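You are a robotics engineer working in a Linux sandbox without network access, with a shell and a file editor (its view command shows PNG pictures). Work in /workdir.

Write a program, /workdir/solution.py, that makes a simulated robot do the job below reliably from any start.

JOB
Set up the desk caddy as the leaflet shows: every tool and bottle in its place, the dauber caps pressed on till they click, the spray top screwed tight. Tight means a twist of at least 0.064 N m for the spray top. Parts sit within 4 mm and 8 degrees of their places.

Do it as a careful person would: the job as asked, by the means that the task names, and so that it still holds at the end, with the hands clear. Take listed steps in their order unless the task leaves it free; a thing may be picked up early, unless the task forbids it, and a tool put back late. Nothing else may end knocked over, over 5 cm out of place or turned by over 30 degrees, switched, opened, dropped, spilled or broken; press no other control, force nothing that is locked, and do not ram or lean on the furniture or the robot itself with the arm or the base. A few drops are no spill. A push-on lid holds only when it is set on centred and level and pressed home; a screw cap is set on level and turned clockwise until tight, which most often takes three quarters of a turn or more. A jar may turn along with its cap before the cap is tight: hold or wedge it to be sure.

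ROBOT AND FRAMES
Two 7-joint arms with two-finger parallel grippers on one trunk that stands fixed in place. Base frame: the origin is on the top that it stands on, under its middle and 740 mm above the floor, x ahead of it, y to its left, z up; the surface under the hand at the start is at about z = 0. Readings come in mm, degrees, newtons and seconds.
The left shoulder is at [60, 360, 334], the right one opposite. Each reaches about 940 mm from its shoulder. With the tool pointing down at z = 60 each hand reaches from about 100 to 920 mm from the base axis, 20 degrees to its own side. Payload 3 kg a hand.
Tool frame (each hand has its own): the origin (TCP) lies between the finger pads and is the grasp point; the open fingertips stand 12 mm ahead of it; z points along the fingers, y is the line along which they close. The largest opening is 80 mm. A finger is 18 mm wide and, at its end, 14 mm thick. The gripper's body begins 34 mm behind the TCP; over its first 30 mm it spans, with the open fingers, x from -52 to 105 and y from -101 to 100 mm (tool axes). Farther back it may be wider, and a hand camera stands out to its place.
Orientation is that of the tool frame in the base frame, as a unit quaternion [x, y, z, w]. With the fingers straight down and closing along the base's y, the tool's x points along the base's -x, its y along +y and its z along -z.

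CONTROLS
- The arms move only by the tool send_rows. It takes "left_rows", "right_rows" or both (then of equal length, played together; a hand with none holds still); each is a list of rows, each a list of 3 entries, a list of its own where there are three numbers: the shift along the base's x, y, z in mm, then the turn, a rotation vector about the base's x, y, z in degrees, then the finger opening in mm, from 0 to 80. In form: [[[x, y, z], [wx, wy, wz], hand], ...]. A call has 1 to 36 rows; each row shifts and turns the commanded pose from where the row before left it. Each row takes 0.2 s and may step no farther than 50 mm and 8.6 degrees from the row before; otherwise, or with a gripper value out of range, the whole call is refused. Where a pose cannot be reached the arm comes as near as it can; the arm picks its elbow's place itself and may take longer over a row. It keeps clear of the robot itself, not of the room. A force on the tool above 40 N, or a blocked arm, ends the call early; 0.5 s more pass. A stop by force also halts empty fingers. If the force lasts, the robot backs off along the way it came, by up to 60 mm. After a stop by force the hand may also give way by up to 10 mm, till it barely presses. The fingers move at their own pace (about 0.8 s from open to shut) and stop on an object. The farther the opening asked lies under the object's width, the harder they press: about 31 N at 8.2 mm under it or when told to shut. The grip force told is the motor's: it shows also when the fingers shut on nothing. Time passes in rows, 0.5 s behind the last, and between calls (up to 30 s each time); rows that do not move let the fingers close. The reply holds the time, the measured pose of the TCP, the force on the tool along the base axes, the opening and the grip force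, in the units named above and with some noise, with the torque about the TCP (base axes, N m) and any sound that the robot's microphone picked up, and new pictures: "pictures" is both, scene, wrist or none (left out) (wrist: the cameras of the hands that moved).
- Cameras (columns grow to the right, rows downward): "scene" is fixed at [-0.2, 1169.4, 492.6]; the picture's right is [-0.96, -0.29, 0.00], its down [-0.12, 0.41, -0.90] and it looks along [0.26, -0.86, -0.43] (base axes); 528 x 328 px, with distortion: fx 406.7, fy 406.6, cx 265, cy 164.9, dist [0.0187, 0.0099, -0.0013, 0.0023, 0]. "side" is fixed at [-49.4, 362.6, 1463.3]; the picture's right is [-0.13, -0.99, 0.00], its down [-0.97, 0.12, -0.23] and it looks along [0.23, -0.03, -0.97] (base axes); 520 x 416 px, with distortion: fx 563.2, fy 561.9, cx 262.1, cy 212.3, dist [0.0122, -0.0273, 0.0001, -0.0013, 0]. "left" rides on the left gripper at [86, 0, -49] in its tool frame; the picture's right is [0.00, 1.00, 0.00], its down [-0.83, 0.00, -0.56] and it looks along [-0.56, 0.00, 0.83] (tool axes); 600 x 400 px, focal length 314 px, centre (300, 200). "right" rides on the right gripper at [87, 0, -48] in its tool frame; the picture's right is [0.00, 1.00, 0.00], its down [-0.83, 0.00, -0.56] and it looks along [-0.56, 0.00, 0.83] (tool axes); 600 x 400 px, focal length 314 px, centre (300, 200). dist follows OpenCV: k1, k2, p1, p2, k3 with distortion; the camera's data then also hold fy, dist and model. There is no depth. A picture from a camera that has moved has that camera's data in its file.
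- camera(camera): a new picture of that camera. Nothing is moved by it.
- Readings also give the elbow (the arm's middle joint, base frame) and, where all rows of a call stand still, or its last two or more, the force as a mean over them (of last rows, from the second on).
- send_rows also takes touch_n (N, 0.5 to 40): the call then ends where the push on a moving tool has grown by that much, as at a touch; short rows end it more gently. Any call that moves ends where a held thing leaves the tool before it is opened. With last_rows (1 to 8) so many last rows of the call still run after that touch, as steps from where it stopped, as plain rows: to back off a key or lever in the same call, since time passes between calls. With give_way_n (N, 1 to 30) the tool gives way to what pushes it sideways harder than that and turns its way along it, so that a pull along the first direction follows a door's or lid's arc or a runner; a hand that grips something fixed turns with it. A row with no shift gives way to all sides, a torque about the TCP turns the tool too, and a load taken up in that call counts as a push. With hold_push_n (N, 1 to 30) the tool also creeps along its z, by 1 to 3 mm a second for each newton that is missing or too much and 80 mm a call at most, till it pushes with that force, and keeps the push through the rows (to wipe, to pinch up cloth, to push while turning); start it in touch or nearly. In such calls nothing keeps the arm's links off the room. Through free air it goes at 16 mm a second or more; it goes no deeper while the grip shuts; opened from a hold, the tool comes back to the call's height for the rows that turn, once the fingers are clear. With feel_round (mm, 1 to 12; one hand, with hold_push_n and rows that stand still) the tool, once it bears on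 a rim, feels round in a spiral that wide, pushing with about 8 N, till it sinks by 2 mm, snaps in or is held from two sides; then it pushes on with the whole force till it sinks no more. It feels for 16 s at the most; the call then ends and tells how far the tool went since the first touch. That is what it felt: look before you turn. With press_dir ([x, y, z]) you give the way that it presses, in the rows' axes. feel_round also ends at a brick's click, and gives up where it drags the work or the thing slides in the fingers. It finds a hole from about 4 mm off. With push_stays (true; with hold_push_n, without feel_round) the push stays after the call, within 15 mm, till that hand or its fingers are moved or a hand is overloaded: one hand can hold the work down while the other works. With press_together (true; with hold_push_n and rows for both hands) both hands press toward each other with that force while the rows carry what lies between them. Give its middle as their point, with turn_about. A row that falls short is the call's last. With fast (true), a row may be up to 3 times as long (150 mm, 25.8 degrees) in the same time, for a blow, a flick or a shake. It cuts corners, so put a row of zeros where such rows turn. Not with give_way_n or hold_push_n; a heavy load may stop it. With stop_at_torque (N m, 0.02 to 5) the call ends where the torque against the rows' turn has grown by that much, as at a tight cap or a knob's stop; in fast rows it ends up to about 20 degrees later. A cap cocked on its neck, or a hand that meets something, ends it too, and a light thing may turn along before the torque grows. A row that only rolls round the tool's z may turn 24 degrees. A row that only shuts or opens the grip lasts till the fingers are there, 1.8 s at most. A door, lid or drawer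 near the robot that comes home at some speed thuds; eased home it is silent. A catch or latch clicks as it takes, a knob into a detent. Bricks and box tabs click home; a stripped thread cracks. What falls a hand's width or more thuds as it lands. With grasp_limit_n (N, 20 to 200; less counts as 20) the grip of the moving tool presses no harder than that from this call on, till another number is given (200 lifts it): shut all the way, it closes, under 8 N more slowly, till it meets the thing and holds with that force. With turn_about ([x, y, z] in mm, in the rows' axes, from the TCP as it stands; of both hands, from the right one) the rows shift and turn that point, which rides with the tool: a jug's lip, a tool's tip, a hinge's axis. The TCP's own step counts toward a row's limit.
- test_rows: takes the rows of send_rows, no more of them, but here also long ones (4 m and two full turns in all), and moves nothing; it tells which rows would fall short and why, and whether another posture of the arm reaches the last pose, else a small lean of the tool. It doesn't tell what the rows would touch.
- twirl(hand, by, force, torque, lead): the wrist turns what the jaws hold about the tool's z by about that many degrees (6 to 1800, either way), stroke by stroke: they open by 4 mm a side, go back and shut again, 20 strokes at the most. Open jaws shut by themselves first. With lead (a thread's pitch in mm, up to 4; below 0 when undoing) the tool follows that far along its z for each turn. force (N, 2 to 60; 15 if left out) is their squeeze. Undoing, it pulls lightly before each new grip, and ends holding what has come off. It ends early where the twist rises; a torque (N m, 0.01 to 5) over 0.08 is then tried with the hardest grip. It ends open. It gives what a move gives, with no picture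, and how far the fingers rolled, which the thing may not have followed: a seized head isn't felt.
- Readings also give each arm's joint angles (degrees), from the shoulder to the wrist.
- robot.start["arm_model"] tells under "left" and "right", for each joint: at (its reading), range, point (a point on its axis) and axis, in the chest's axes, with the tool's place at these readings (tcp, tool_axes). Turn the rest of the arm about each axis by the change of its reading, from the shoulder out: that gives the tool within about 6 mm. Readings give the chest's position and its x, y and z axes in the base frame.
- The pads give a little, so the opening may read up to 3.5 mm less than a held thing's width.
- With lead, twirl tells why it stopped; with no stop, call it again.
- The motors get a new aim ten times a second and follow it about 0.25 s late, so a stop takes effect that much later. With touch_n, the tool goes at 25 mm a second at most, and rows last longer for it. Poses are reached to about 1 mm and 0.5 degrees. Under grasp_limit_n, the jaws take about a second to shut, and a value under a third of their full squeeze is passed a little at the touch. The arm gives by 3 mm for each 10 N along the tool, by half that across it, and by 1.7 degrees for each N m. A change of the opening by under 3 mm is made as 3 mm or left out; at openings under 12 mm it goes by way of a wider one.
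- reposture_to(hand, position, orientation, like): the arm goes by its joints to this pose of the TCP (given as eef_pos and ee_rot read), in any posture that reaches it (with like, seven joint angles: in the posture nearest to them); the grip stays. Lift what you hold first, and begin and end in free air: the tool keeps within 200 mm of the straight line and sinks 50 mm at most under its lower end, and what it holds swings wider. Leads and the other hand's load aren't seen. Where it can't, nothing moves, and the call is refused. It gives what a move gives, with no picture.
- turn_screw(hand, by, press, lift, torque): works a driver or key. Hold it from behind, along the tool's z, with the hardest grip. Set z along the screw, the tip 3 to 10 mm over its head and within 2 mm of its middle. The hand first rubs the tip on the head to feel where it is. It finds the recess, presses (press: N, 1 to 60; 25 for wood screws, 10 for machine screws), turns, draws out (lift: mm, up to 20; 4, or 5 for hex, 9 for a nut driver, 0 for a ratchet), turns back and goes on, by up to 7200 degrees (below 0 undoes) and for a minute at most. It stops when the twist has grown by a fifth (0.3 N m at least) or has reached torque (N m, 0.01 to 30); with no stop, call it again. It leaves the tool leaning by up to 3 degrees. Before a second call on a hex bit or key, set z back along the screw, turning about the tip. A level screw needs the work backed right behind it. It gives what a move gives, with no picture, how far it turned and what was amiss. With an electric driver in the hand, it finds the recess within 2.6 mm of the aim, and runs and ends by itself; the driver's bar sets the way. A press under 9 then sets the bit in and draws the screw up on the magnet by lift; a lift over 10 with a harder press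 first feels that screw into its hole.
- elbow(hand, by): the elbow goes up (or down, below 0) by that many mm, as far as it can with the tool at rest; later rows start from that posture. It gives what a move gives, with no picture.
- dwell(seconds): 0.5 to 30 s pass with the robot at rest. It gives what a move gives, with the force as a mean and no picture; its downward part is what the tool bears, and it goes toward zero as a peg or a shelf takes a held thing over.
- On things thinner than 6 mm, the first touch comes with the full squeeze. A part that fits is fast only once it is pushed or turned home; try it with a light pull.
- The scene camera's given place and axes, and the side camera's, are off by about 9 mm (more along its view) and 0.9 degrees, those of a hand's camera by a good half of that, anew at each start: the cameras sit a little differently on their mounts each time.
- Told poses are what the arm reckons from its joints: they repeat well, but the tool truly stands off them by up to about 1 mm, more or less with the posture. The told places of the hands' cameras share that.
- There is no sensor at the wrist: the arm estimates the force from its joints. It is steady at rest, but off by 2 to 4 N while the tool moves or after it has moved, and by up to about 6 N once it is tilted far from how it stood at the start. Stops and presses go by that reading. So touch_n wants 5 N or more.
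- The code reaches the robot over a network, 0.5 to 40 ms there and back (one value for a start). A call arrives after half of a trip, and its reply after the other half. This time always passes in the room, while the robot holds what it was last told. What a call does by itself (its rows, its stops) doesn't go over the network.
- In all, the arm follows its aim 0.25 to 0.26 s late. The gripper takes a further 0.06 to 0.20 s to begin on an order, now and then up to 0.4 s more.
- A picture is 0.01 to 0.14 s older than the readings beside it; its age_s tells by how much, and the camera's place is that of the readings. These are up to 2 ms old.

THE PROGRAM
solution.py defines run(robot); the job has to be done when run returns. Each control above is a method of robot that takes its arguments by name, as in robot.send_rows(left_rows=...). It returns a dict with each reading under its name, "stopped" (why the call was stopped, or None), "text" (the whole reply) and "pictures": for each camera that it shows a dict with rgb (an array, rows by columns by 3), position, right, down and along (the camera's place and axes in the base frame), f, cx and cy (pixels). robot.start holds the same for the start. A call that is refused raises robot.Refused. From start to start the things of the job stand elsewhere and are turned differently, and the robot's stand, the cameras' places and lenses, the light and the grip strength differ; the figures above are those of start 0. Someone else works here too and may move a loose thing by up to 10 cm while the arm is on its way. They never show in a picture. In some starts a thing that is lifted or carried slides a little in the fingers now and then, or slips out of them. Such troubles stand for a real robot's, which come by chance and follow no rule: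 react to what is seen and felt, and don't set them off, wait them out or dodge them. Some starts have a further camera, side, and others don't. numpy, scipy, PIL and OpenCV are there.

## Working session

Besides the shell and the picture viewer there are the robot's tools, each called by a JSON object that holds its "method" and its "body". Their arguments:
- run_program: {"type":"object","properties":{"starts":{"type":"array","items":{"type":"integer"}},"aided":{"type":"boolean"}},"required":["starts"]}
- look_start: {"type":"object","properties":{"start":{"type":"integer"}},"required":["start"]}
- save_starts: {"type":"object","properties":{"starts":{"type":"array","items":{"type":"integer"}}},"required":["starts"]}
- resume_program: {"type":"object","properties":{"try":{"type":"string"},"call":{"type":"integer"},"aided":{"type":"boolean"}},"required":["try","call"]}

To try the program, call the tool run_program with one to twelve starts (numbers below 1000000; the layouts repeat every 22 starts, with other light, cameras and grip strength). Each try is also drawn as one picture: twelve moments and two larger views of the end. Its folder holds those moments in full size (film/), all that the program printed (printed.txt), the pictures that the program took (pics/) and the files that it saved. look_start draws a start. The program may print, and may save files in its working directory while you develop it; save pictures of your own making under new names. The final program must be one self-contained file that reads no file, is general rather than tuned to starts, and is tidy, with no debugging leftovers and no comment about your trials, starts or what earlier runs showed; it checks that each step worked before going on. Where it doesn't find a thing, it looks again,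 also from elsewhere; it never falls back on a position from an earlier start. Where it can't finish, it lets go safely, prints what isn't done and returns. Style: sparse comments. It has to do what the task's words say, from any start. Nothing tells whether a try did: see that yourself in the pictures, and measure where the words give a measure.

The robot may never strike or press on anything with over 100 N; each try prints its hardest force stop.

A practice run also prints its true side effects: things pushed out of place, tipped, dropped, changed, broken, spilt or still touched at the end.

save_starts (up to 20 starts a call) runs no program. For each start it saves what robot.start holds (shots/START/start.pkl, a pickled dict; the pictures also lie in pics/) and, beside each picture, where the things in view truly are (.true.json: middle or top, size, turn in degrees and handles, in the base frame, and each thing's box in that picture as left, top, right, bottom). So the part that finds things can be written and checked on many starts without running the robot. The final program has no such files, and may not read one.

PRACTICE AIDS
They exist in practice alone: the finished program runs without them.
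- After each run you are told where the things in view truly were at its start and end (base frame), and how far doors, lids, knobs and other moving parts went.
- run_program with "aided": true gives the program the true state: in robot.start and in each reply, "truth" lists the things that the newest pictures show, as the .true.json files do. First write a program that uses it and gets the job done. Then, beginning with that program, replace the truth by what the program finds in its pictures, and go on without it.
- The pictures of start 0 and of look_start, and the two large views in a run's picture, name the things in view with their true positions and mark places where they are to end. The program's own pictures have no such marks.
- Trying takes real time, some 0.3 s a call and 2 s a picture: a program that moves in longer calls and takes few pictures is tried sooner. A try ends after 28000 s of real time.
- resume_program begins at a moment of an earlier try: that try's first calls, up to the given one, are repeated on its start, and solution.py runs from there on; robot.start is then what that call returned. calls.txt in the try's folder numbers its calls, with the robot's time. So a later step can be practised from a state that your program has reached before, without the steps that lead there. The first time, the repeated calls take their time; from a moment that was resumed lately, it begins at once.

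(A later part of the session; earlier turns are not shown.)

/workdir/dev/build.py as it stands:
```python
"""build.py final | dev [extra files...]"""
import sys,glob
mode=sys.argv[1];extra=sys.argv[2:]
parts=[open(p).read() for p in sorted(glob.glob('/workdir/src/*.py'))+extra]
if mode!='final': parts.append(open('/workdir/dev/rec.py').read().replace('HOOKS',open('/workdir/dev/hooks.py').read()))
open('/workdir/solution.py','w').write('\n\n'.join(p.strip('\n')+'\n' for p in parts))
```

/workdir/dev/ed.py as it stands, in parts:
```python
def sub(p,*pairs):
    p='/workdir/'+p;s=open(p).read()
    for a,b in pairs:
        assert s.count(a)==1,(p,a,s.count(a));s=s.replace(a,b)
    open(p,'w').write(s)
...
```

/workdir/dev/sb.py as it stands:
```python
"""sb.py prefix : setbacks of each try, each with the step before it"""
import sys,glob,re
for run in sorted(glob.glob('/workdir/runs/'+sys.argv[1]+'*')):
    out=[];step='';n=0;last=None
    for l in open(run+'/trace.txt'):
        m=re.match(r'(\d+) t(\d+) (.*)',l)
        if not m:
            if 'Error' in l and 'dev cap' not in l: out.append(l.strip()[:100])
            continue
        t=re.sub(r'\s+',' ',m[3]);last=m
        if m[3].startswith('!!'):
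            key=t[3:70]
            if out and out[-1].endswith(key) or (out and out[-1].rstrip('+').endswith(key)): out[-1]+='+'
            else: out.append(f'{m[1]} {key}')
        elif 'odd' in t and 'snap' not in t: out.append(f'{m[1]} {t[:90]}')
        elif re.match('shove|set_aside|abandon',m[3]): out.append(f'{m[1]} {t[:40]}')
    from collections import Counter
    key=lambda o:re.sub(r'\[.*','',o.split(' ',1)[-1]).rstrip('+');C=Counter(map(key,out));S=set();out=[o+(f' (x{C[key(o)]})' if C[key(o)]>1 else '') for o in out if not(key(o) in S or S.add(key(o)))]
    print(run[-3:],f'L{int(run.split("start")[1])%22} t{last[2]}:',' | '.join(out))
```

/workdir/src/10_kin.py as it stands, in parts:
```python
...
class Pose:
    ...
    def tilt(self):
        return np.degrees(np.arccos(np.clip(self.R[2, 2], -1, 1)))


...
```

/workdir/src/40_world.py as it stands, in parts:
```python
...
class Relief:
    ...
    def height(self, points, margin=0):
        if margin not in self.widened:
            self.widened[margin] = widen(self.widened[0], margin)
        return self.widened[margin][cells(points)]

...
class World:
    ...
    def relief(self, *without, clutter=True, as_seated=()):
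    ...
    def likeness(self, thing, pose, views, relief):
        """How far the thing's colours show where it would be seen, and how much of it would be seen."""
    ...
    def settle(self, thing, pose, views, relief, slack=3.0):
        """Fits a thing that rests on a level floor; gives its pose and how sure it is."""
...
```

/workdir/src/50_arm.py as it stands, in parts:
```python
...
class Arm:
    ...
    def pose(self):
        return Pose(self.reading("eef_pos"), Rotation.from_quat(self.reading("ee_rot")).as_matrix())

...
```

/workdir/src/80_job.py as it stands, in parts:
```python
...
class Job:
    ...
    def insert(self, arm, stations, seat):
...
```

```bash
cd /workdir; sed -n 150,300p src/40_world.py; sed -n 135,215p src/75_lookout.py
```

```text
        host = self[seat.host]
        return (self.seat(host) if host.name in SEATS and not host.seated else host.pose) @ seat.place

    def sockets(self, thing):
        """The poses that a thing has if it has fallen back onto its stand or into its seat."""
        poses = [stand.pose @ STANDS[stand.name][thing.name] for stand in self.known(STANDS, thing)
                 if thing.name in STANDS[stand.name]]
        host = thing.name in SEATS and self[SEATS[thing.name].host]
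        return poses + ([self.seat(thing)] if host and (host.seated or host.name == "caddy") else [])

    def relief(self, *without, clutter=True, as_seated=()):
        heights = self.robot.copy()
        if clutter:
            heights = np.max([heights, self.keep_out, self.clutter], 0)
            heights[int((self.wall - GRID_LOW[0]) / CELL):] = 2000
        for thing in self.things.values():
            if thing in as_seated:
                stamp(heights, self.seat(thing)(thing.shape.points))
            elif thing.pose is not None and thing not in without:
                stamp(heights, thing.pose(thing.shape.points))
        return Relief(heights)

    def known(self, names, without):
        return [self[name] for name in names if self[name].pose is not None and self[name] is not without]

    def relief_of(self, names, without):
        heights = np.zeros(GRID_SIZE, np.float32)
        for thing in self.known(names, without):
            stamp(heights, thing.pose(thing.shape.points))
        return Relief(heights)

    def lookalikes(self, thing):
        """Clouds of points round all that is known and may be mistaken for this thing."""
        clouds = [other.pose(other.shape.corners[::2]) for other in self.known(SEATS, thing)
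                  if not other.doubted and other not in self.riders(thing)]
        for stand in self.known(STANDS, thing):
            clouds += [stand.pose(part.corners.reshape(-1, 3)) for part in stand.shape.parts]
        for leaflet in self.known(["leaflet"], thing):
            corners = leaflet.pose(leaflet.shape.corners)
            feet = corners * (1, 1, 0)
            clouds.append(np.vstack([corners, feet, feet + (25, 0, 0)]))
        return clouds

    def map_clutter(self, views):
        """Outlines, from the bare desk that shows around it, all that is neither desk nor a known thing."""
        step, levels = CELL * COARSE, np.arange(0, 290, 20.0)
        size = GRID_SIZE // COARSE
        floor = np.dstack([*np.meshgrid(*(GRID_LOW[k] + step * (np.arange(size[k]) + 0.5) for k in (0, 1)), indexing="ij"),
                           np.zeros(size)])
        voxels = floor[:, :, None] + levels[:, None] * UP
        free = np.zeros(voxels.shape[:3], bool)
        for view in views:
            bare = cv2.erode((LIKENESS[view.code, 0] > 0.5).astype(np.uint8), np.ones((3, 3), np.uint8))
            uv, depth = view.project(voxels)
            free |= (view.sample(bare, uv) > 0) & (depth > 0)
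        known = self.relief(clutter=False).height(floor, 16) > 0
        strange = cv2.morphologyEx((~free[..., 0] & ~known).astype(np.uint8), cv2.MORPH_OPEN, np.ones((2, 2), np.uint8),
                                   anchor=(0, 0))
        strange[floor[..., 0] < DESK[0][0]] = 0
        heights = strange * np.minimum(np.cumprod(~free, 2).sum(2) * 20 + 10, 280)
        bulk = cv2.morphologyEx(strange, cv2.MORPH_OPEN, np.ones((9, 9), np.uint8))
        self.clutter, bulk = (np.kron(v, np.ones((COARSE, COARSE))).astype(np.float32) for v in (heights, bulk))
        self.clutter, self.bulk = widen(self.clutter, 6), widen(bulk, 8) > 0

    def explain_clutter(self, thing):
        """Takes a thing that has been found out of the clutter."""
        footprint = np.zeros(GRID_SIZE, np.float32)
        footprint[cells(thing.pose(thing.shape.points))] = 1
        self.clutter[(widen(footprint, 60) > 0) & ~self.bulk] = 0

    def likeness(self, thing, pose, views, relief):
        """How far the thing's colours show where it would be seen, and how much of it would be seen."""
        P, N, C = thing.shape.skin
        total = weight = 0.0
        for view in views:
            eye = view.pose.p
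            ray = unit(pose.inv()(eye) - P)
            uv, depth = view.project(pose(P))
            code, facing = view.codes(uv), (ray * N).sum(1)
            colours = as_seen(C, facing, N @ pose.R[2], ray @ pose.R[2])
            k = np.flatnonzero((facing > 0.2) & (code != BLIND) & (depth > 10))
            path = P[k, None] + ray[k, None] * np.geomspace(2, 2 * thing.shape.reach, 10)[:, None]
            k = k[~thing.shape.holds(path).any(1) & ~relief.hides(pose(P[k]), eye)]
            total, weight = total + LENIENT[code[k], colours[k]].sum(), weight + len(k)
        return total / max(weight, 1), weight / len(P)

    def settle(self, thing, pose, views, relief, slack=3.0):
        """Fits a thing that rests on a level floor; gives its pose and how sure it is."""
        turning = thing.shape.order > 0 or 20 < pose.tilt() < 160
        if thing.kind == "cup" and pose.tilt() < 20:
            pose = by_handle(fit(thing.shape, pose, views, (slack, slack, 0, 0, 0, 0), slack=slack)[0], views, relief)
        sigma = (slack, slack, 0.3, 0.1, 0.1, 60 * slack / thing.shape.reach * turning)
        fitted, support = fit(thing.shape, pose, views, sigma, hidden=relief.hides, slack=slack)
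        R = rz(twist(fitted.R @ pose.R.T)) @ pose.R
        level = Pose(fitted(thing.shape.centre) - R @ thing.shape.centre, R).at_height(pose.p[2])
        if thing.kind == "ruler" and thing.last_place is not None:
            level = by_ticks(level, views, relief)
        return level, support * self.likeness(thing, fitted, views, relief)[0]

    def propped(self, thing, level, views):
        """Fits a long thing that lies about at this level pose, maybe the other way round or with one end up on something."""
        shape, relief, found = thing.shape, self.relief(thing, clutter=False), []

        def along(pose):
            return Pose(pose(shape.centre), rz(heading(pose.R[:, 2])))

        for yaw, pitch in product((0, 180), (-12, 0, 12)):
            pose = along(level) @ Pose(R=ry(pitch) @ rz(yaw)) @ along(level).inv() @ level
            pose, score = polish(shape, pose, views, (14, 5, 7, 0, 6, 3), along(level), rounds=6, count=150)
            pose, _ = fit(shape, pose, views, (4, 3, 3, 0.1, 3, 2), along(pose), relief.hides, 3.0)
            pose, sure = self.settle(thing, pose.raised(max(0, -pose(shape.corners)[:, 2].min())), views, relief)
            found.append((pose, np.sqrt(sure * max(score, 0))))
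        return max(found, key=lambda fitted: fitted[1])

    def leaning(self, thing, views, area):
        """The likeliest pose of a thing that neither stands nor lies but leans on something, and how sure it is."""
        relief, best = self.relief(thing), (None, 0.0)
        found = [self.find(thing, views, area, [thing.shape.resting(tilt, floor)])
                 for floor, tilt in product((0, FLOOR, 30), range(20, 161, 20))]
        for rough, sure in sorted(found, key=lambda fitted: -fitted[1])[:3]:
            if sure > 0.2:
                pose, sure = self.propped(thing, rough, views)
                points = pose(thing.shape.points[::5])
                upper = points[points[:, 2] > points[:, 2].min() + 6]
                aslant = min(abs(pose.tilt() - abs(tilt)) for tilt in thing.shape.rests) > 12
                if aslant and (relief.height(upper, 4) > upper[:, 2]).any() and sure > best[1]:
                    best = pose, sure
        return best

    def rocked(self, thing, rough, views, floor):
        """Fits the dome brush on its head, about at this pose but leaning any way."""
        relief = self.relief(thing, clutter=False)
        poses = [flat_pose(0, 0, 0, yaw) @ thing.shape.resting(tilt, floor)
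                 for tilt in (135, 150, 165, 180) for yaw in range(0, 360, 20 if tilt < 180 else 360)]
        poses = [pose.shifted((rough(BELLY) - pose(BELLY)) * (1, 1, 0)) for pose in poses]
        return max((self.settle(thing, pose, views, relief) for pose in poses), key=lambda fitted: fitted[1])

    def find(self, thing, views, area=DESK, rests=None, shape=None):
        """The likeliest place of a thing that nothing else is known to take up, and how sure it is."""
        shape, lookalikes = shape or thing.shape, self.lookalikes(thing)
        masked = [view.without(*lookalikes, edge=1) for view in views]
        relief = self.relief(thing, *self.riders(thing), clutter=False)
        bearers = self.relief_of(("caddy", *STANDS, *STANDS["rack"]), thing)
        rests = rests or [shape.resting(shape.rests[0])]
        floor = max(rest(shape.corners)[:, 2].min() for rest in rests)
        girth = 0 if floor > 2 else max(0, int(shape.size.min() / 2) - 8)
        best, tried = (None, 0.0), []

        def allowed(points):
            borne = (relief.height(points, girth) < floor + 4) & (bearers.height(points, 20) > floor - 4)
            untried = np.all([norm((points - place)[:, :2]) > 30 for place in tried], 0)
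            thing.doubted = False
            if thing.kind == "cup" and thing.seated and abs(twist(pose.R @ self.world.seat(thing).R.T)) > 6:
                thing.host = None
        return sure > enough

    def audit(self, view):
        """Notes what the view should show and doesn't."""
        world = self.world
        for thing in world.things.values():
            loose = thing.host is None and thing.pose is not None and all(arm.held is not thing for arm in self.arms)
            if loose and thing.name != "leaflet" and norm(thing.centre - view.pose.p) < 450:
                like, seen = world.likeness(thing, thing.pose, [view], world.relief(thing, clutter=False))
                thing.doubted |= bool(seen > 0.2 and like < LIKELY)

    def spot(self, thing, views, area):
        """Looks for a thing in the views: where it was, on its stand, or standing or lying anywhere in the area."""
        world, long = self.world, thing.kind in TOOLS
        if thing.pose is not None and not (long and thing.doubted and thing.host is None):
            if self.sight(thing, views, 2 * LIKELY if thing.seated else CERTAIN):
                return True
            stand = thing.host if thing.host and thing.host.name in STANDS else None
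            enough = CERTAIN if thing.doubted else LIKELY if thing.kind == "mop brush" else 2 * LIKELY
            if stand and self.spot(stand, views, area) and self.sight(thing, views, enough):
                return True
        best, sure, self.hunches = None, SURE, []
        for socket in world.sockets(thing) if thing.pose is None else ():
            pose, surer = world.settle(thing, socket, views, world.relief(clutter=False), 5)
            if surer > max(sure, CERTAIN):
                best, sure = pose, 1.1 * surer
        for floor, tilt in product((0, 30, 20, 14, FLOOR) if thing.name in SEATS else (0,), thing.shape.rests):
            shape = LOADED.get(thing.name) if thing.pose is None else None
            pose, surer = world.find(thing, views, area, [thing.shape.resting(tilt, floor)], shape)
            if long and surer > 0.2 and len(views) > 1:
                aslant, surest = world.propped(thing, pose, views)
                pose, surer = (aslant, surest) if surest > surer + 0.06 else (pose, surer)
            if tilt == ON_HEAD and surer > 0.2:
                pose, surer = world.rocked(thing, pose, views, floor)
            if surer > sure:
                best, sure = pose, 1.1 * surer
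            elif surer > 0.2 and floor == 0:
                self.hunches.append(pose(thing.shape.centre))
        if thing.name in SEATS and thing.kind not in ("cup", "divider") and len(views) > 1 and sure < 0.55:
            pose, surer = world.leaning(thing, views, area)
            if surer > max(sure, 0.5):
                best, sure = pose, surer
            elif surer > 0.3:
                self.hunches.append(pose(thing.shape.centre))
        enough = LIKELY if best is None else sure - 0.12
        if thing.kind == "dome brush" and len(views) < 2:
            enough = min(enough, 0.34)
        if thing.pose is not None and self.sight(thing, views, enough):
            return True
        # One view doesn't tell how a long thing lies.
        if best is None or (long and len(views) < 2):
            return False
        world.place(thing, best)
        if thing.kind in ("cap", "spray top") and best.p[2] > 60:
            thing.host = world[SEATS[thing.name].host]
        return True

    def search_near(self, thing, near):
        """Looks for a thing round a place from several sides; tells whether it is there."""
        views = []
        for reach in (150, 200, 300):
            with suppress(NoWay):
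                views.append(self.look_at(near * (1, 1, 0), (120 + reach, 300 + reach), views))
            if len(views) > 1 and self.spot(thing, views, around(near, reach + thing.shape.reach)):
                for other in self.world.things.values():
                    if other.doubted:
                        self.sight(other, views)
                return True
        return False

    def seek(self, thing):
        """Looks for a thing where it was last or should be, then all over the desk, then closely at what is like it."""
        world = self.world
        for name, load in STANDS.items():
            if thing.name in load and thing.pose is None and thing.last_place is None:
                if world[name].pose is None:
                    self.seek(world[name])
                thing.pose, thing.host = world[name].pose @ load[thing.name], world[name]
```

```bash
cd /workdir; cat dev/t_lean2.py; echo ------; cat dev/t_lean3.py; echo -----; cat dev/ed.py; echo ----; cat dev/fin.py
```

```text
from fin import *
R='056_start647';j=fjob(R,46,90);W=j.world
W['divider'].pose=W.seat(W['divider']);W['divider'].host=W['caddy']
t=W['black dauber']
def gd(g): return f"p{np.round(g.pose.p)} L{np.degrees(np.arccos(-g.pose.R[2,2])):.0f} c{g.cost:.1f} w{g.width:.1f}"
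for N in (['146_right','149_right'],['205_left','208_left'],['215_left','219_left'],names(R,162,196)):
    W.lose(t,np.array([350,90.,100]));V=[fview(j,R,n) for n in N];t0=time.time()
    f=j.lookout.spot(t,V,around(np.array([350,90.]),240) if len(N)<4 else DESK)
    print(N[0],f,f and (np.round(t.centre),round(t.pose.tilt())),len(j.lookout.hunches),f'{time.time()-t0:.0f}s',flush=True)
    if f:
        e=Errand(j.planner,t,W.seat(t));p=e.pick()
        print('  ',p.cost,p.arm and (p.arm.name,gd(p.grip),len(e.seatings(p.arm,p.grip))),flush=True)
------
"""every logged seek: what leaning() offers beside what was found"""
from st import *
import st,re
for d in sorted(glob.glob('/workdir/runs/05[0-4]_*')):
    n=d.split('/')[-1]
    if not glob.glob(d+'/log*') or not os.path.exists(d+'/trace.txt') or n=='053_start604': continue
    cur=None;count=0
    for l in open(d+'/trace.txt'):
        m=re.match(r'(\d+) t\d+ seek (\D+?) *$',l)
        if m: cur=int(m[1]),m[2]
        m=re.match(r'(\d+) t\d+ +seek (.*)',l)
        if m and cur and m[2][0] in '[N' and count<3:
            lo,name=cur;hi=int(m[1]);cur=None
            if name not in SEATS or name in ('cup','divider'): continue
            V=views_of(n,lo+1,hi)[:3]
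            if len(V)<2: continue
            j=state(n,hi,True);W=j.world;t=W[name]
            if t.pose is None: continue
            p0=t.pose;c=t.centre;s0=W.settle(t,p0,V,W.relief(t,clutter=False))[1];count+=1
            p,s=W.leaning(t,V,around(c,200))
            print(n[-3:],hi,name,len(V),f't{p0.tilt():.0f} {s0:.2f} | lean {s:.2f}',p and f't{p.tilt():.0f} d{norm(p(t.shape.centre)-c):.0f}','<<<' if s>0.5 else '',flush=True)
    st._LC.clear()
-----
def sub(p,*pairs):
    p='/workdir/'+p;s=open(p).read()
    for a,b in pairs:
        assert s.count(a)==1,(p,a,s.count(a));s=s.replace(a,b)
    open(p,'w').write(s)
def between(p,a,b,new):
    p='/workdir/'+p;s=open(p).read();i=s.index(a);k=s.index(b,i) if b else len(s);open(p,'w').write(s[:i]+new+s[k:])
----
"""offline world from the pictures of a final-build run"""
from st import *
import json,st
def pic(run,name):
    d=rundir(run)+'/pics/'+name;c=json.load(open(d+'.json'));c['rgb']=cv2.imread(d+'.png')[...,::-1].copy();return c
def names(run,lo,hi):
    N=[f.split('/')[-1][:-4] for f in glob.glob(rundir(run)+'/pics/*.png')]
    return sorted([n for n in N if lo<=int(n.split('_')[0])<=hi and n.split('_')[1] in HANDS],key=lambda n:int(n.split('_')[0]))
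def fview(j,run,name,width=80):
    arm=next(a for a in j.arms if a.name==name.split('_')[1]);c=pic(run,name)
    told=Pose(c['position'],Rotation.from_matrix(np.array([c['right'],c['down'],c['along']]).T).as_matrix());tool=told@j.eyes[arm.name].inv()
    v=View(c,arm.camera,[tool((FINGER_OUTLINE+(0,width/2,0))*(1,s,1)) for s in (-1,1)]);v.tool=tool;v.name=name;return v
def fjob(run,nsurvey,nclose):
    r=st._R();r.start=pickle.load(open('/workdir/shots/%s/start.pkl'%run.split('start')[1],'rb'));j=Job(r);lo=j.lookout
    j.eyes={a.name:a.pose.inv()@View(r.start['pictures'][a.name],Camera()).told for a in j.arms}
    V=[fview(j,run,n) for n in names(run,1,nsurvey)]
    lo.find_caddy(V);lo.find_leaflet(V);j.world.map_clutter(V)
    V+=[fview(j,run,n) for n in names(run,nsurvey+1,nclose)];lo.calibrate(V,3,1.5);lo.calibrate(V,3,1.5);lo.find_all(V)
    return j
```

```bash
cd /workdir; python - <<'E'
import sys; sys.path.insert(0,'dev')
from ed import sub
sub('src/40_world.py',
("""        relief, best = self.relief(thing), (None, 0.0)
        found = [self.find""","""        relief, blinds, best = self.relief(thing), self.relief(thing, clutter=False), (None, 0.0)
        found = [self.find"""),
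("""                aslant = min(abs(pose.tilt() - abs(tilt)) for tilt in thing.shape.rests) > 12
                if aslant and (relief.height(upper, 4) > upper[:, 2]).any() and sure > best[1]:
                    best = pose, sure
""","""                aslant = min(abs(pose.tilt() - abs(tilt)) for tilt in thing.shape.rests) > 20
                showing = sum(self.likeness(thing, pose, [view], blinds)[1] > 0.1
                              and self.settle(thing, pose, [view], blinds, 1.5)[1] > 0.4 for view in views)
                if aslant and showing > 1 and (relief.height(upper, 4) > upper[:, 2]).any() and sure > best[1]:
                    best = pose, sure
"""))
E
cd dev; export OMP_NUM_THREADS=1; head -30 st.py; time python t_lean2.py
```

```text
from v import *
class _R:
    class Refused(Exception): pass
    def test_rows(s,**k): return {'text':''}
_LC={}
def rundir(n): return sorted(glob.glob('/workdir/runs/'+n+'*'))[-1]
def logof(n):
    if n not in _LC:
        import glob as _g
        _LC[n]=pickle.loads(b''.join(open(p,'rb').read() for p in sorted(_g.glob(rundir(n)+'/log*.part'))+_g.glob(rundir(n)+'/log.pkl')))
    return _LC[n]
def state(n,i,after=False):
    """job with readings after call i and the world as before it (or before the next call)"""
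    L=logof(n);r=_R();r.start=L[0];j=Job(r);rd=j.arms[0].readings
    for x in L[:i+1]: rd.update({k:v for k,v in x.items() if k!='pictures'})
    w=L[min(i+after,len(L)-1)]['world'];W=j.world;W.wall=w['wall'];P=lambda a:a and Pose(*a)
    for name,(p,h,f) in w['things'].items(): W[name].pose,W[name].host,W[name].fast=P(p),h and W[h],f
    W.clutter=np.kron(L[0]['clutter'],np.ones((5,5),np.float32));W.bulk=np.kron(L[0]['bulk'],np.ones((5,5)))>0
    for a in j.arms:
        e,t,h,hold,tk,a.opening=w['arms'][a.name];a.camera.error,a.camera.tables=P(e),(list(t) if isinstance(t,list) else [np.array(L[40]['world']['arms'][a.name][1])]*6)
        a.held,a.hold,a.taken=h and W[h],P(hold),tk and tuple(map(P,tk))
        if a.held: a.held.pose=a.pose@a.hold
    j.arm=j.view=None
    for a in j.arms:
        p=(L[i].get('pictures') or {}).get(a.name)
        if p: j.arm,j.view=a,a.view({'pictures':{a.name:{**p,'rgb':cv2.imdecode(p['rgb'],1)}}})
    j.rec=L[i];return j
def picidx(n): return [i for i,r in enumerate(logof(n)) if i and set(r.get('pictures') or ())&set(HANDS)]
def views_of(n,lo,hi):
    out=[]
146_right True (array([347.,  60.,  35.]), 57) 1 16s
   1.9260265220870543 ('right', 'p[ 0.  0. 55.] L15 c0.8 w33.9', 5)
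205_left True (array([348.,  59.,  34.]), 57) 1 16s
   2.2585376318222017 ('right', 'p[ 0.  0. 63.] L15 c1.2 w33.9', 9)
215_left True (array([347.,  60.,  34.]), 58) 1 16s
   2.259087859144294 ('right', 'p[ 0.  0. 63.] L15 c1.2 w33.9', 9)
162_left True (array([348.,  60.,  34.]), 58) 1 98s
   2.258810151315231 ('right', 'p[ 0.  0. 63.] L15 c1.2 w33.9', 9)
real	3m35.283s
user	3m30.400s
sys	0m1.643s
```

```bash
cd /workdir; python dev/build.py dev && python -m py_compile solution.py && wc -l solution.py
```

```text
2973 solution.py
```

{"method": "run_program", "body": {"starts": [647]}}

```text
start 647: the program ran to its end; ended at 1533 s after 909 calls; force stops 0; side effects: none; picture: runs/058_start647/film.png
truly, at the start (base frame, mm): desk caddy middle [308.0, 230.0, 15.0], turned -90.0 degrees; spotted cup middle [603.0, 489.0, 39.0], turned -107.0 degrees; dome brush middle [450.0, 229.0, 28.0], turned 142.0 degrees; caddy divider middle [442.0, 61.0, 44.0], turned -106.0 degrees; pocket ruler middle [346.0, 522.0, 16.0], turned 163.0 degrees; paper creaser middle [433.0, 506.0, 17.0], turned 163.0 degrees; black dauber middle [341.0, 32.0, 39.0], turned -20.0 degrees; teal dauber middle [453.0, -82.0, 39.0], turned 22.0 degrees; pink dauber middle [151.0, -168.0, 39.0], turned 25.0 degrees; spritz bottle middle [155.0, 119.0, 40.0], turned -62.0 degrees; mini mister middle [254.0, 21.0, 41.0], turned -61.0 degrees; stamp scrubber middle [297.0, -70.0, 31.0], turned -82.0 degrees; mop brush middle [301.0, 528.0, 20.0], turned 163.0 degrees; glue pen middle [393.0, 522.0, 20.0], turned 163.0 degrees; detail brush middle [474.0, 485.0, 19.0], turned 163.0 degrees; dauber cap middle [169.0, -97.0, 10.0], turned -63.0 degrees
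truly, at the end (base frame, mm): desk caddy middle [308.0, 231.0, 15.0], turned -90.0 degrees; spotted cup middle [345.0, 335.0, 45.0], turned -91.0 degrees; dome brush middle [265.0, 339.0, 34.0], turned 113.0 degrees; caddy divider middle [308.0, 252.0, 46.0], turned 180.0 degrees; pocket ruler middle [249.0, 283.0, 81.0], turned -89.0 degrees; paper creaser middle [282.0, 283.0, 71.0], turned -90.0 degrees; black dauber middle [351.0, 215.0, 45.0], turned 70.0 degrees; teal dauber middle [351.0, 166.0, 45.0], turned 38.0 degrees; pink dauber middle [350.0, 114.0, 45.0], turned -123.0 degrees; spritz bottle middle [268.0, 215.0, 46.0], turned 53.0 degrees; mini mister middle [268.0, 166.0, 47.0], turned -62.0 degrees; stamp scrubber middle [268.0, 114.0, 37.0], turned 38.0 degrees; mop brush middle [358.0, 314.0, 94.0], turned 72.0 degrees; glue pen middle [331.0, 315.0, 73.0], turned 90.0 degrees; detail brush middle [345.0, 337.0, 85.0], turned 132.0 degrees; dauber cap middle [351.0, 166.0, 80.0], turned -79.0 degrees
909 The caddy is set up.
```

```bash
cd /workdir; python dev/sb.py 058; grep -n -i "seek\|lost\|slip\|black" runs/058_start647/trace.txt | head -60
```

```text
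647 L9 t1533: 542 dome brush: it isn't where it was | 909 The caddy is set up.
15:69 t129   find black dauber [340.5  31.7   0. ] y0.0 t0 0.58
42:105 t225 take black dauber right s55 b0 y0 c1.0 at [340.5  31.7   0. ] y0.0 t0
44:108 t233   sight black dauber [0.7 0.4 0. ] -0.0 0.61
47:112 t240 insert black dauber right s54 b-0 y0 c1.0
54:119 t255   sight black dauber [0.5 0.8 0. ] -0.0 0.52
211:317 t623 seek spray top
224:324 t643   seek [198.3 -76.1   0. ] y-0.0 t0
382:543 t894 seek dome brush
386:549 t907   seek [470.7 302.1   0. ] y-0.0 t0
417:602 t990 seek cup
421:614 t1011   seek [344.5 322.5   6. ] y-90.2 t0
```

{"method": "resume_program", "body": {"try": "056_start647", "call": 116}}

```text
start 647: the program ran to its end; ended at 2184 s after 1038 calls; force stops 0; side effects: none; picture: runs/059_start647/film.png
truly, at the start (base frame, mm): desk caddy middle [308.0, 230.0, 15.0], turned -90.0 degrees; spotted cup middle [603.0, 489.0, 39.0], turned -107.0 degrees; dome brush middle [450.0, 229.0, 28.0], turned 142.0 degrees; caddy divider middle [442.0, 61.0, 44.0], turned -106.0 degrees; pocket ruler middle [346.0, 522.0, 16.0], turned 163.0 degrees; paper creaser middle [433.0, 506.0, 17.0], turned 163.0 degrees; black dauber middle [341.0, 32.0, 39.0], turned -20.0 degrees; teal dauber middle [453.0, -82.0, 39.0], turned 22.0 degrees; pink dauber middle [151.0, -168.0, 39.0], turned 25.0 degrees; spritz bottle middle [155.0, 119.0, 40.0], turned -62.0 degrees; mini mister middle [254.0, 21.0, 41.0], turned -61.0 degrees; stamp scrubber middle [297.0, -70.0, 31.0], turned -82.0 degrees; mop brush middle [301.0, 528.0, 20.0], turned 163.0 degrees; glue pen middle [393.0, 522.0, 20.0], turned 163.0 degrees; detail brush middle [474.0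, 485.0, 19.0], turned 163.0 degrees; dauber cap middle [169.0, -97.0, 10.0], turned -63.0 degrees
truly, at the end (base frame, mm): desk caddy middle [304.0, 234.0, 15.0], turned -89.0 degrees; spotted cup middle [338.0, 338.0, 45.0], turned -86.0 degrees; dome brush middle [259.0, 343.0, 34.0], turned 144.0 degrees; caddy divider middle [304.0, 254.0, 46.0], turned -179.0 degrees; pocket ruler middle [244.0, 285.0, 81.0], turned -89.0 degrees; paper creaser middle [280.0, 285.0, 71.0], turned -89.0 degrees; black dauber middle [346.0, 219.0, 45.0], turned 10.0 degrees; teal dauber middle [347.0, 168.0, 45.0], turned 38.0 degrees; pink dauber middle [348.0, 119.0, 45.0], turned -116.0 degrees; spritz bottle middle [264.0, 218.0, 46.0], turned 103.0 degrees; mini mister middle [265.0, 168.0, 47.0], turned -76.0 degrees; stamp scrubber middle [265.0, 118.0, 37.0], turned 54.0 degrees; mop brush middle [352.0, 318.0, 94.0], turned 79.0 degrees; glue pen middle [327.0, 317.0, 73.0], turned 95.0 degrees; detail brush middle [337.0, 340.0, 85.0], turned 131.0 degrees; dauber cap middle [347.0, 168.0, 80.0], turned -77.0 degrees
1038 Not done: divider
```

```bash
cd /workdir; ls runs/059_start647 | head -20; cat runs/059_start647/printed.txt | head -30; sed -n 1,140p runs/059_start647/trace.txt
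```

```text
calls.txt
film
film.png
log0.part
log1.part
log2.part
pics
printed.txt
solution.py
trace.txt
1038 Not done: divider
38 t303   find caddy [306.4 228.8   0. ] y-89.8 t0 0.56
38 t303   calibrate [[-4.8, -3.8, -0.3, -0.3, 0.1, 0.4], [-1.3, 0.5, 8.9, 0.2, 0.7, -0.0]][308.2 230.3  -0. ] y-90.0 t0
38 t303   calibrate [[-4.7, -3.8, -0.3, -0.3, 0.0, 0.4], [-1.4, 0.5, 8.9, 0.3, 0.7, -0.0]][308.2 230.4  -0. ] y-90.0 t0
38 t303   find leaflet [516.9 112.6   0.5] y-91.8 t30 0.76
41 t333   travel right [348. 195. 186.] c0.4 q[-70, -50, 111, 107, 84, 85, 50]
45 t345   travel right [402. 235. 154.] c3.0 q[-92, -52, 136, 79, 45, 78, -155]
46 t346   calibrate [[-4.5, -3.6, -0.4, -0.2, -0.1, 0.4], [-1.0, 0.7, 8.7, 0.4, 0.5, -0.0]][307.3 229.7  -0. ] y-90.0 t0
53 t357   travel right [ 204. -754.  380.] c0.0 q[-69, -24, -1, 136, 0, 68, 0]
58 t362   travel left [352. 238. 193.] c0.3 q[15, -8, -1, 149, 17, 71, 19]
61 t370   travel left [421. 263. 145.] c2.9 q[41, 4, -31, 144, 18, 59, -163]
62 t371   calibrate [[-4.6, -3.6, -0.4, -0.2, -0.0, 0.4], [-0.9, 0.8, 8.7, 0.5, 0.5, 0.0]][307.5 230.   -0. ] y-90.0 t0
62 t371   find rack [392.6 517.5   0. ] y163.1 t0 0.61
62 t371   find holder [441.  62.  -0.] y74.3 t0 0.44
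62 t371   find cup [598.2 476.7  -0. ] y-106.7 t0 0.63
62 t371   find black dauber [452.5 -82.5   0. ] y0.0 t0 0.20
62 t371   find teal dauber [452.5 -82.5   0. ] y0.0 t0 0.57
62 t371   find pink dauber [ 150.3 -168.5    0. ] y0.0 t0 0.62
62 t371   find spritz bottle [154.2 119.    0. ] y0.0 t0 0.58
62 t371   find mister [253.6  21.1   0. ] y-0.0 t0 0.78
62 t371   find scrubber [296.6 -70.1   0. ] y-0.0 t0 0.68
62 t371   find dome brush [449.4 228.9   0. ] y0.0 t0 0.68
62 t371   find first cap [ 222.  -132.8    0. ] y-0.0 t0 0.82
62 t371   find second cap [167.6 -97.3   0. ] y-0.0 t0 0.79
62 t371   find third cap [354.2 -46.4   0. ] y0.0 t0 0.78
62 t371   find spray top [142.6 -26.   15. ] y29.7 t105 0.59
62 t371 seek divider
64 t405   travel left [395.  24. 182.] c6.4 q[52, 5, 3, 138, -51, 52, -48]
67 t411   travel left [475. 218. 181.] c8.8 q[34, -4, -19, 148, 22, 37, -106]
68 t412   sight divider [-1.1  0.2  0. ] 0.1 0.19
68 t412   sight holder [-0.1  0.5  0. ] 0.1 0.85
68 t412   sight divider [-0.9  0.1  0. ] 0.0 0.19
68 t412   find divider [ 181.7 -217.3    0. ] y79.2 t0 0.21
68 t412   find divider None 0.00
68 t412   find divider [332.5 257.   30. ] y-173.5 t0 0.23
68 t412   find divider [319.  307.3  31.5] y10.1 t90 0.13
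68 t412   find divider [345.5 257.5  20. ] y1.7 t0 0.21
68 t412   find divider None 0.00
68 t412   find divider [387.9 255.3  14. ] y-179.2 t0 0.18
68 t412   find divider None 0.00
68 t412   find divider None 0.00
68 t412   find divider None 0.00
68 t412   sight divider [-0.9  0.1  0. ] 0.0 0.19
68 t412   seek [439.9  62.6   4. ] y74.4 t0
68 t412 take divider right s68 b0 y0 c1.0 at [439.9  62.6   4. ] y74.4 t0
73 t422   travel left [203. 755. 380.] c0.0 q[-68, -24, -2, 136, -1, 68, 0]
75 t430   travel right [439.  62. 104.] c0.0 q[6, 32, 42, 122, -35, 39, -3]
76 t431   sight divider [-1.9  0.1  0. ] -0.3 0.06
76 t431   sight holder [-0.1 -1.9  0. ] -0.1 0.89
76 t431   sight divider [0.3 1.3 0. ] 0.0 0.03
76 t431   find divider [341.4  64.9   0. ] y-68.9 t0 0.19
76 t431   find divider [284.4  12.7   1.5] y113.9 t90 0.11
76 t431   find divider [329.8 167.7  30. ] y-51.6 t0 0.09
76 t431   find divider [281.1  62.5  31.5] y113.9 t90 0.11
76 t431   find divider [339.9  70.2  20. ] y121.8 t0 0.22
76 t431   find divider [374.   52.4  21.5] y-94.3 t90 0.10
76 t431   find divider [342.6  74.8  14. ] y112.8 t0 0.20
76 t431   find divider [315.7 115.7  15.5] y-19.4 t90 0.12
76 t431   find divider [326.9  92.9   6. ] y-64.2 t0 0.19
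76 t431   find divider [306.6 109.2   7.5] y-5.2 t90 0.13
76 t431   sight divider [0.3 1.3 0. ] 0.0 0.03
76 t431 !! divider: it isn't where it was
77 t434 seek divider
79 t440   travel right [438.  60. 187.] c6.7 q[6, 26, 50, 116, -44, 62, -44]
82 t447   travel right [257.  65. 178.] c8.7 q[34, 17, 52, 142, -89, 82, -28]
83 t448   sight divider [ 1.3 -0.8  0. ] -0.2 0.03
83 t448   sight holder [-1.2  0.1  0. ] 0.1 0.51
83 t448   sight divider [ 2.3 -1.5  0. ] -0.3 0.03
83 t448   find divider [ 704.3 -225.2    0. ] y-90.1 t0 0.41
83 t448   find divider [434.  282.9   1.5] y-140.6 t90 0.07
83 t448   find divider [301.6 214.5  30. ] y-162.6 t0 0.27
83 t448   find divider [317.  314.9  31.5] y20.6 t90 0.24
83 t448   find divider None 0.00
83 t448   find divider None 0.00
83 t448   find divider None 0.00
83 t448   find divider None 0.00
83 t448   find divider [392.3 275.3   6. ] y-138.3 t0 0.11
83 t448   find divider None 0.00
83 t448   sight divider [ 2.3 -1.5  0. ] -0.3 0.03
83 t448   seek [ 704.3 -225.2    0. ] y-90.1 t0
83 t448 !! divider: no hand gets at it
83 t448 !! divider: no hand gets at it
83 t448 seek black dauber
89 t462   travel right [ 205. -754.  380.] c0.0 q[-68, -24, -1, 137, -1, 68, 1]
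123 t508   find black dauber [345.8  42.8   0. ] y-0.0 t0 0.18
123 t508   find black dauber [364.1  86.7  17. ] y-17.2 t90 0.29
123 t508   find black dauber [344.7  63.5  30. ] y-0.0 t0 0.16
123 t508   find black dauber [343.   37.9  47. ] y-179.3 t90 0.18
123 t508   find black dauber [347.3  71.9  20. ] y0.0 t0 0.18
123 t508   find black dauber [342.9  33.1  37. ] y177.8 t90 0.19
123 t508   find black dauber [349.6  72.7  14. ] y-0.0 t0 0.16
123 t508   find black dauber [348.5  20.6  31. ] y-178.1 t90 0.28
123 t508   find black dauber None 0.00
123 t508   find black dauber [349.2  24.3  23. ] y-173.1 t90 0.27
123 t508   find black dauber [341.9  62.9   5.1] y171.0 t20 0.25
123 t508   find black dauber [345.   43.4   9.6] y176.5 t40 0.35
123 t508   find black dauber [347.2  25.5  13.7] y179.9 t60 0.59
123 t508   find black dauber [348.2  21.4  16.4] y-175.9 t80 0.31
123 t508   find black dauber [334.   23.   27.7] y148.0 t100 0.26
123 t508   find black dauber [347.4  77.3  47.2] y0.8 t120 0.33
123 t508   find black dauber [340.1  70.7  65.2] y10.0 t140 0.37
123 t508   find black dauber [  41.7 -439.8   76.2] y-68.2 t160 0.22
123 t508   find black dauber [344.5  59.9  11.1] y176.8 t20 0.23
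123 t508   find black dauber [347.2  42.   15.6] y178.0 t40 0.32
123 t508   find black dauber [345.5  24.6  19.7] y178.7 t60 0.47
123 t508   find black dauber [349.6  18.4  22.4] y-176.4 t80 0.30
123 t508   find black dauber [369.7  89.4  33.7] y-26.6 t100 0.25
123 t508   find black dauber [351.9  33.6  53.2] y-168.3 t120 0.23
123 t508   find black dauber [353.2  45.8  71.2] y-167.1 t140 0.23
123 t508   find black dauber [343.9  57.6  82.2] y-136.6 t160 0.19
123 t508   find black dauber [345.   70.7  35.1] y75.2 t20 0.18
123 t508   find black dauber [342.2  47.7  39.6] y-171.2 t40 0.20
123 t508   find black dauber [342.7  40.8  43.7] y-175.5 t60 0.20
123 t508   find black dauber [343.5  20.9  46.4] y179.2 t80 0.25
123 t508   find black dauber [361.1  95.9  57.7] y-22.8 t100 0.20
123 t508   find black dauber [326.7  50.6  77.2] y117.5 t120 0.17
123 t508   find black dauber [330.2  67.1  95.2] y87.8 t140 0.16
123 t508   find black dauber [341.5 231.  106.2] y-150.4 t160 0.16
123 t508   seek [347.3  26.2  13.3] y180.0 t58
123 t508 take black dauber right s63 b-15 y0 c2.9 at [347.3  26.2  13.3] y180.0 t58
125 t546   travel right [348.  81.  81.] c1.0 q[23, 55, 50, 95, -49, 98, 2]
126 t546   sight black dauber [-0.1 -0.1  0. ] -0.3 0.60
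128 t550   feel False left [-0.7 -0.2  0.3] F[-2. -0.  3.]
130 t553   hold [ 0.1  0.  -0.1] [ 0.  -0.1 -0. ] like 0.68 own w 33.1  
130 t553 insert black dauber right s63 b-15 y-90 c0.0
132 t557   travel right [350. 214. 117.] c0.0 q[5, 54, 61, 112, -64, 39, 9]
133 t558   hold [ 0.6  0.3 -0.5] [-0.1 -0.2  0. ] like 0.61 own w 33.1  
133 t558   sight caddy [-0.2  0.7  0. ] -0.1 0.35
133 t558   aim [ -1.    0.3 -48.5] [-0.3 -0.1  0. ] True
134 t562   feel False left [-0.3  0.1 -0.4] F[-0. -2.  1.]
135 t564   feel True left [0.4 0.9 5.8] F[ 0. -0.  1.]
137 t567   sight black dauber [0.6 0.8 0. ] 0.0 0.51
137 t567 take teal dauber right s55 b0 y0 c1.0 at [452.5 -82.5   0. ] y0.0 t0
139 t571   travel right [452. -82.  98.] c0.0 q[-31, 32, 61, 138, -51, 37, 26]
140 t572   sight teal dauber [0.3 0.9 0. ] 0.0 0.62
142 t576   feel False left [ 0.4  0.4 -1. ] F[-0. -1.  0.]
144 t579   hold [-0.1  0.   0.1] [ 0.   0.1 -0. ] like 0.64 own w 34.0  
144 t579 insert teal dauber right s54 b-0 y45 c1.0
146 t584   travel right [350. 165. 107.] c1.0 q[8, 46, 56, 113, -52, 50, 33]
147 t585   hold [0.1 0.2 0.3] [-0.1  0.   0. ] like 0.73 own w 34.0  
147 t585   sight caddy [ 0.7 -0.   0. ] -0.1 0.50
```

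```bash
cd /workdir; grep -n "!!\|seek divider\|take divider\|insert divider\|   seek \[" runs/059_start647/trace.txt | cut -c1-150 | head -60; grep -n "sight caddy" runs/059_start647/trace.txt | awk '{print}' | cut -c1-100 | awk 'NR%1==0' | grep -v "\[ *-\?0\.[0-9]* *-\?0\.[0-9]* *0\. *\]" | head -20
```

```text
26:62 t371 seek divider
43:68 t412   seek [439.9  62.6   4. ] y74.4 t0
44:68 t412 take divider right s68 b0 y0 c1.0 at [439.9  62.6   4. ] y74.4 t0
61:76 t431 !! divider: it isn't where it was
62:77 t434 seek divider
79:83 t448   seek [ 704.3 -225.2    0. ] y-90.1 t0
80:83 t448 !! divider: no hand gets at it
81:83 t448 !! divider: no hand gets at it
118:123 t508   seek [347.3  26.2  13.3] y180.0 t58
282:361 t972 !! spray top: it slipped out of the right hand
320:369 t992   seek [249.1 228.   45. ] y-173.5 t105
336:377 t1034 !! spray top: it isn't where it was
427:436 t1140   seek [126.6 -78.   15. ] y-27.1 t105
434:451 t1188 !! spray top: it slipped out of the left hand
448:460 t1208   seek [147.  -45.9  15. ] y178.4 t105
647:749 t1636   seek [340.2 325.3   6. ] y-88.6 t0
748:1012 t2128 !! divider: no hand gets at it
753:1021 t2150 !! divider: no hand gets at it
759:1038 t2184 !! Not done: divider
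242:285 t834   sight caddy [1.8 3.7 0. ] -0.4 0.86
638:731 t1602   sight caddy [1.3 0.8 0. ] 1.0 0.28
658:772 t1682   sight caddy [-1.1 -0.4  0. ] 0.1 0.18
672:811 t1755   sight caddy [-4.5  0.9  0. ] 0.2 0.59
698:869 t1848   sight caddy [ 0.2 -1.7  0. ] -0.2 0.52
718:918 t1966   sight caddy [0.4 1.2 0. ] 0.1 0.52
```

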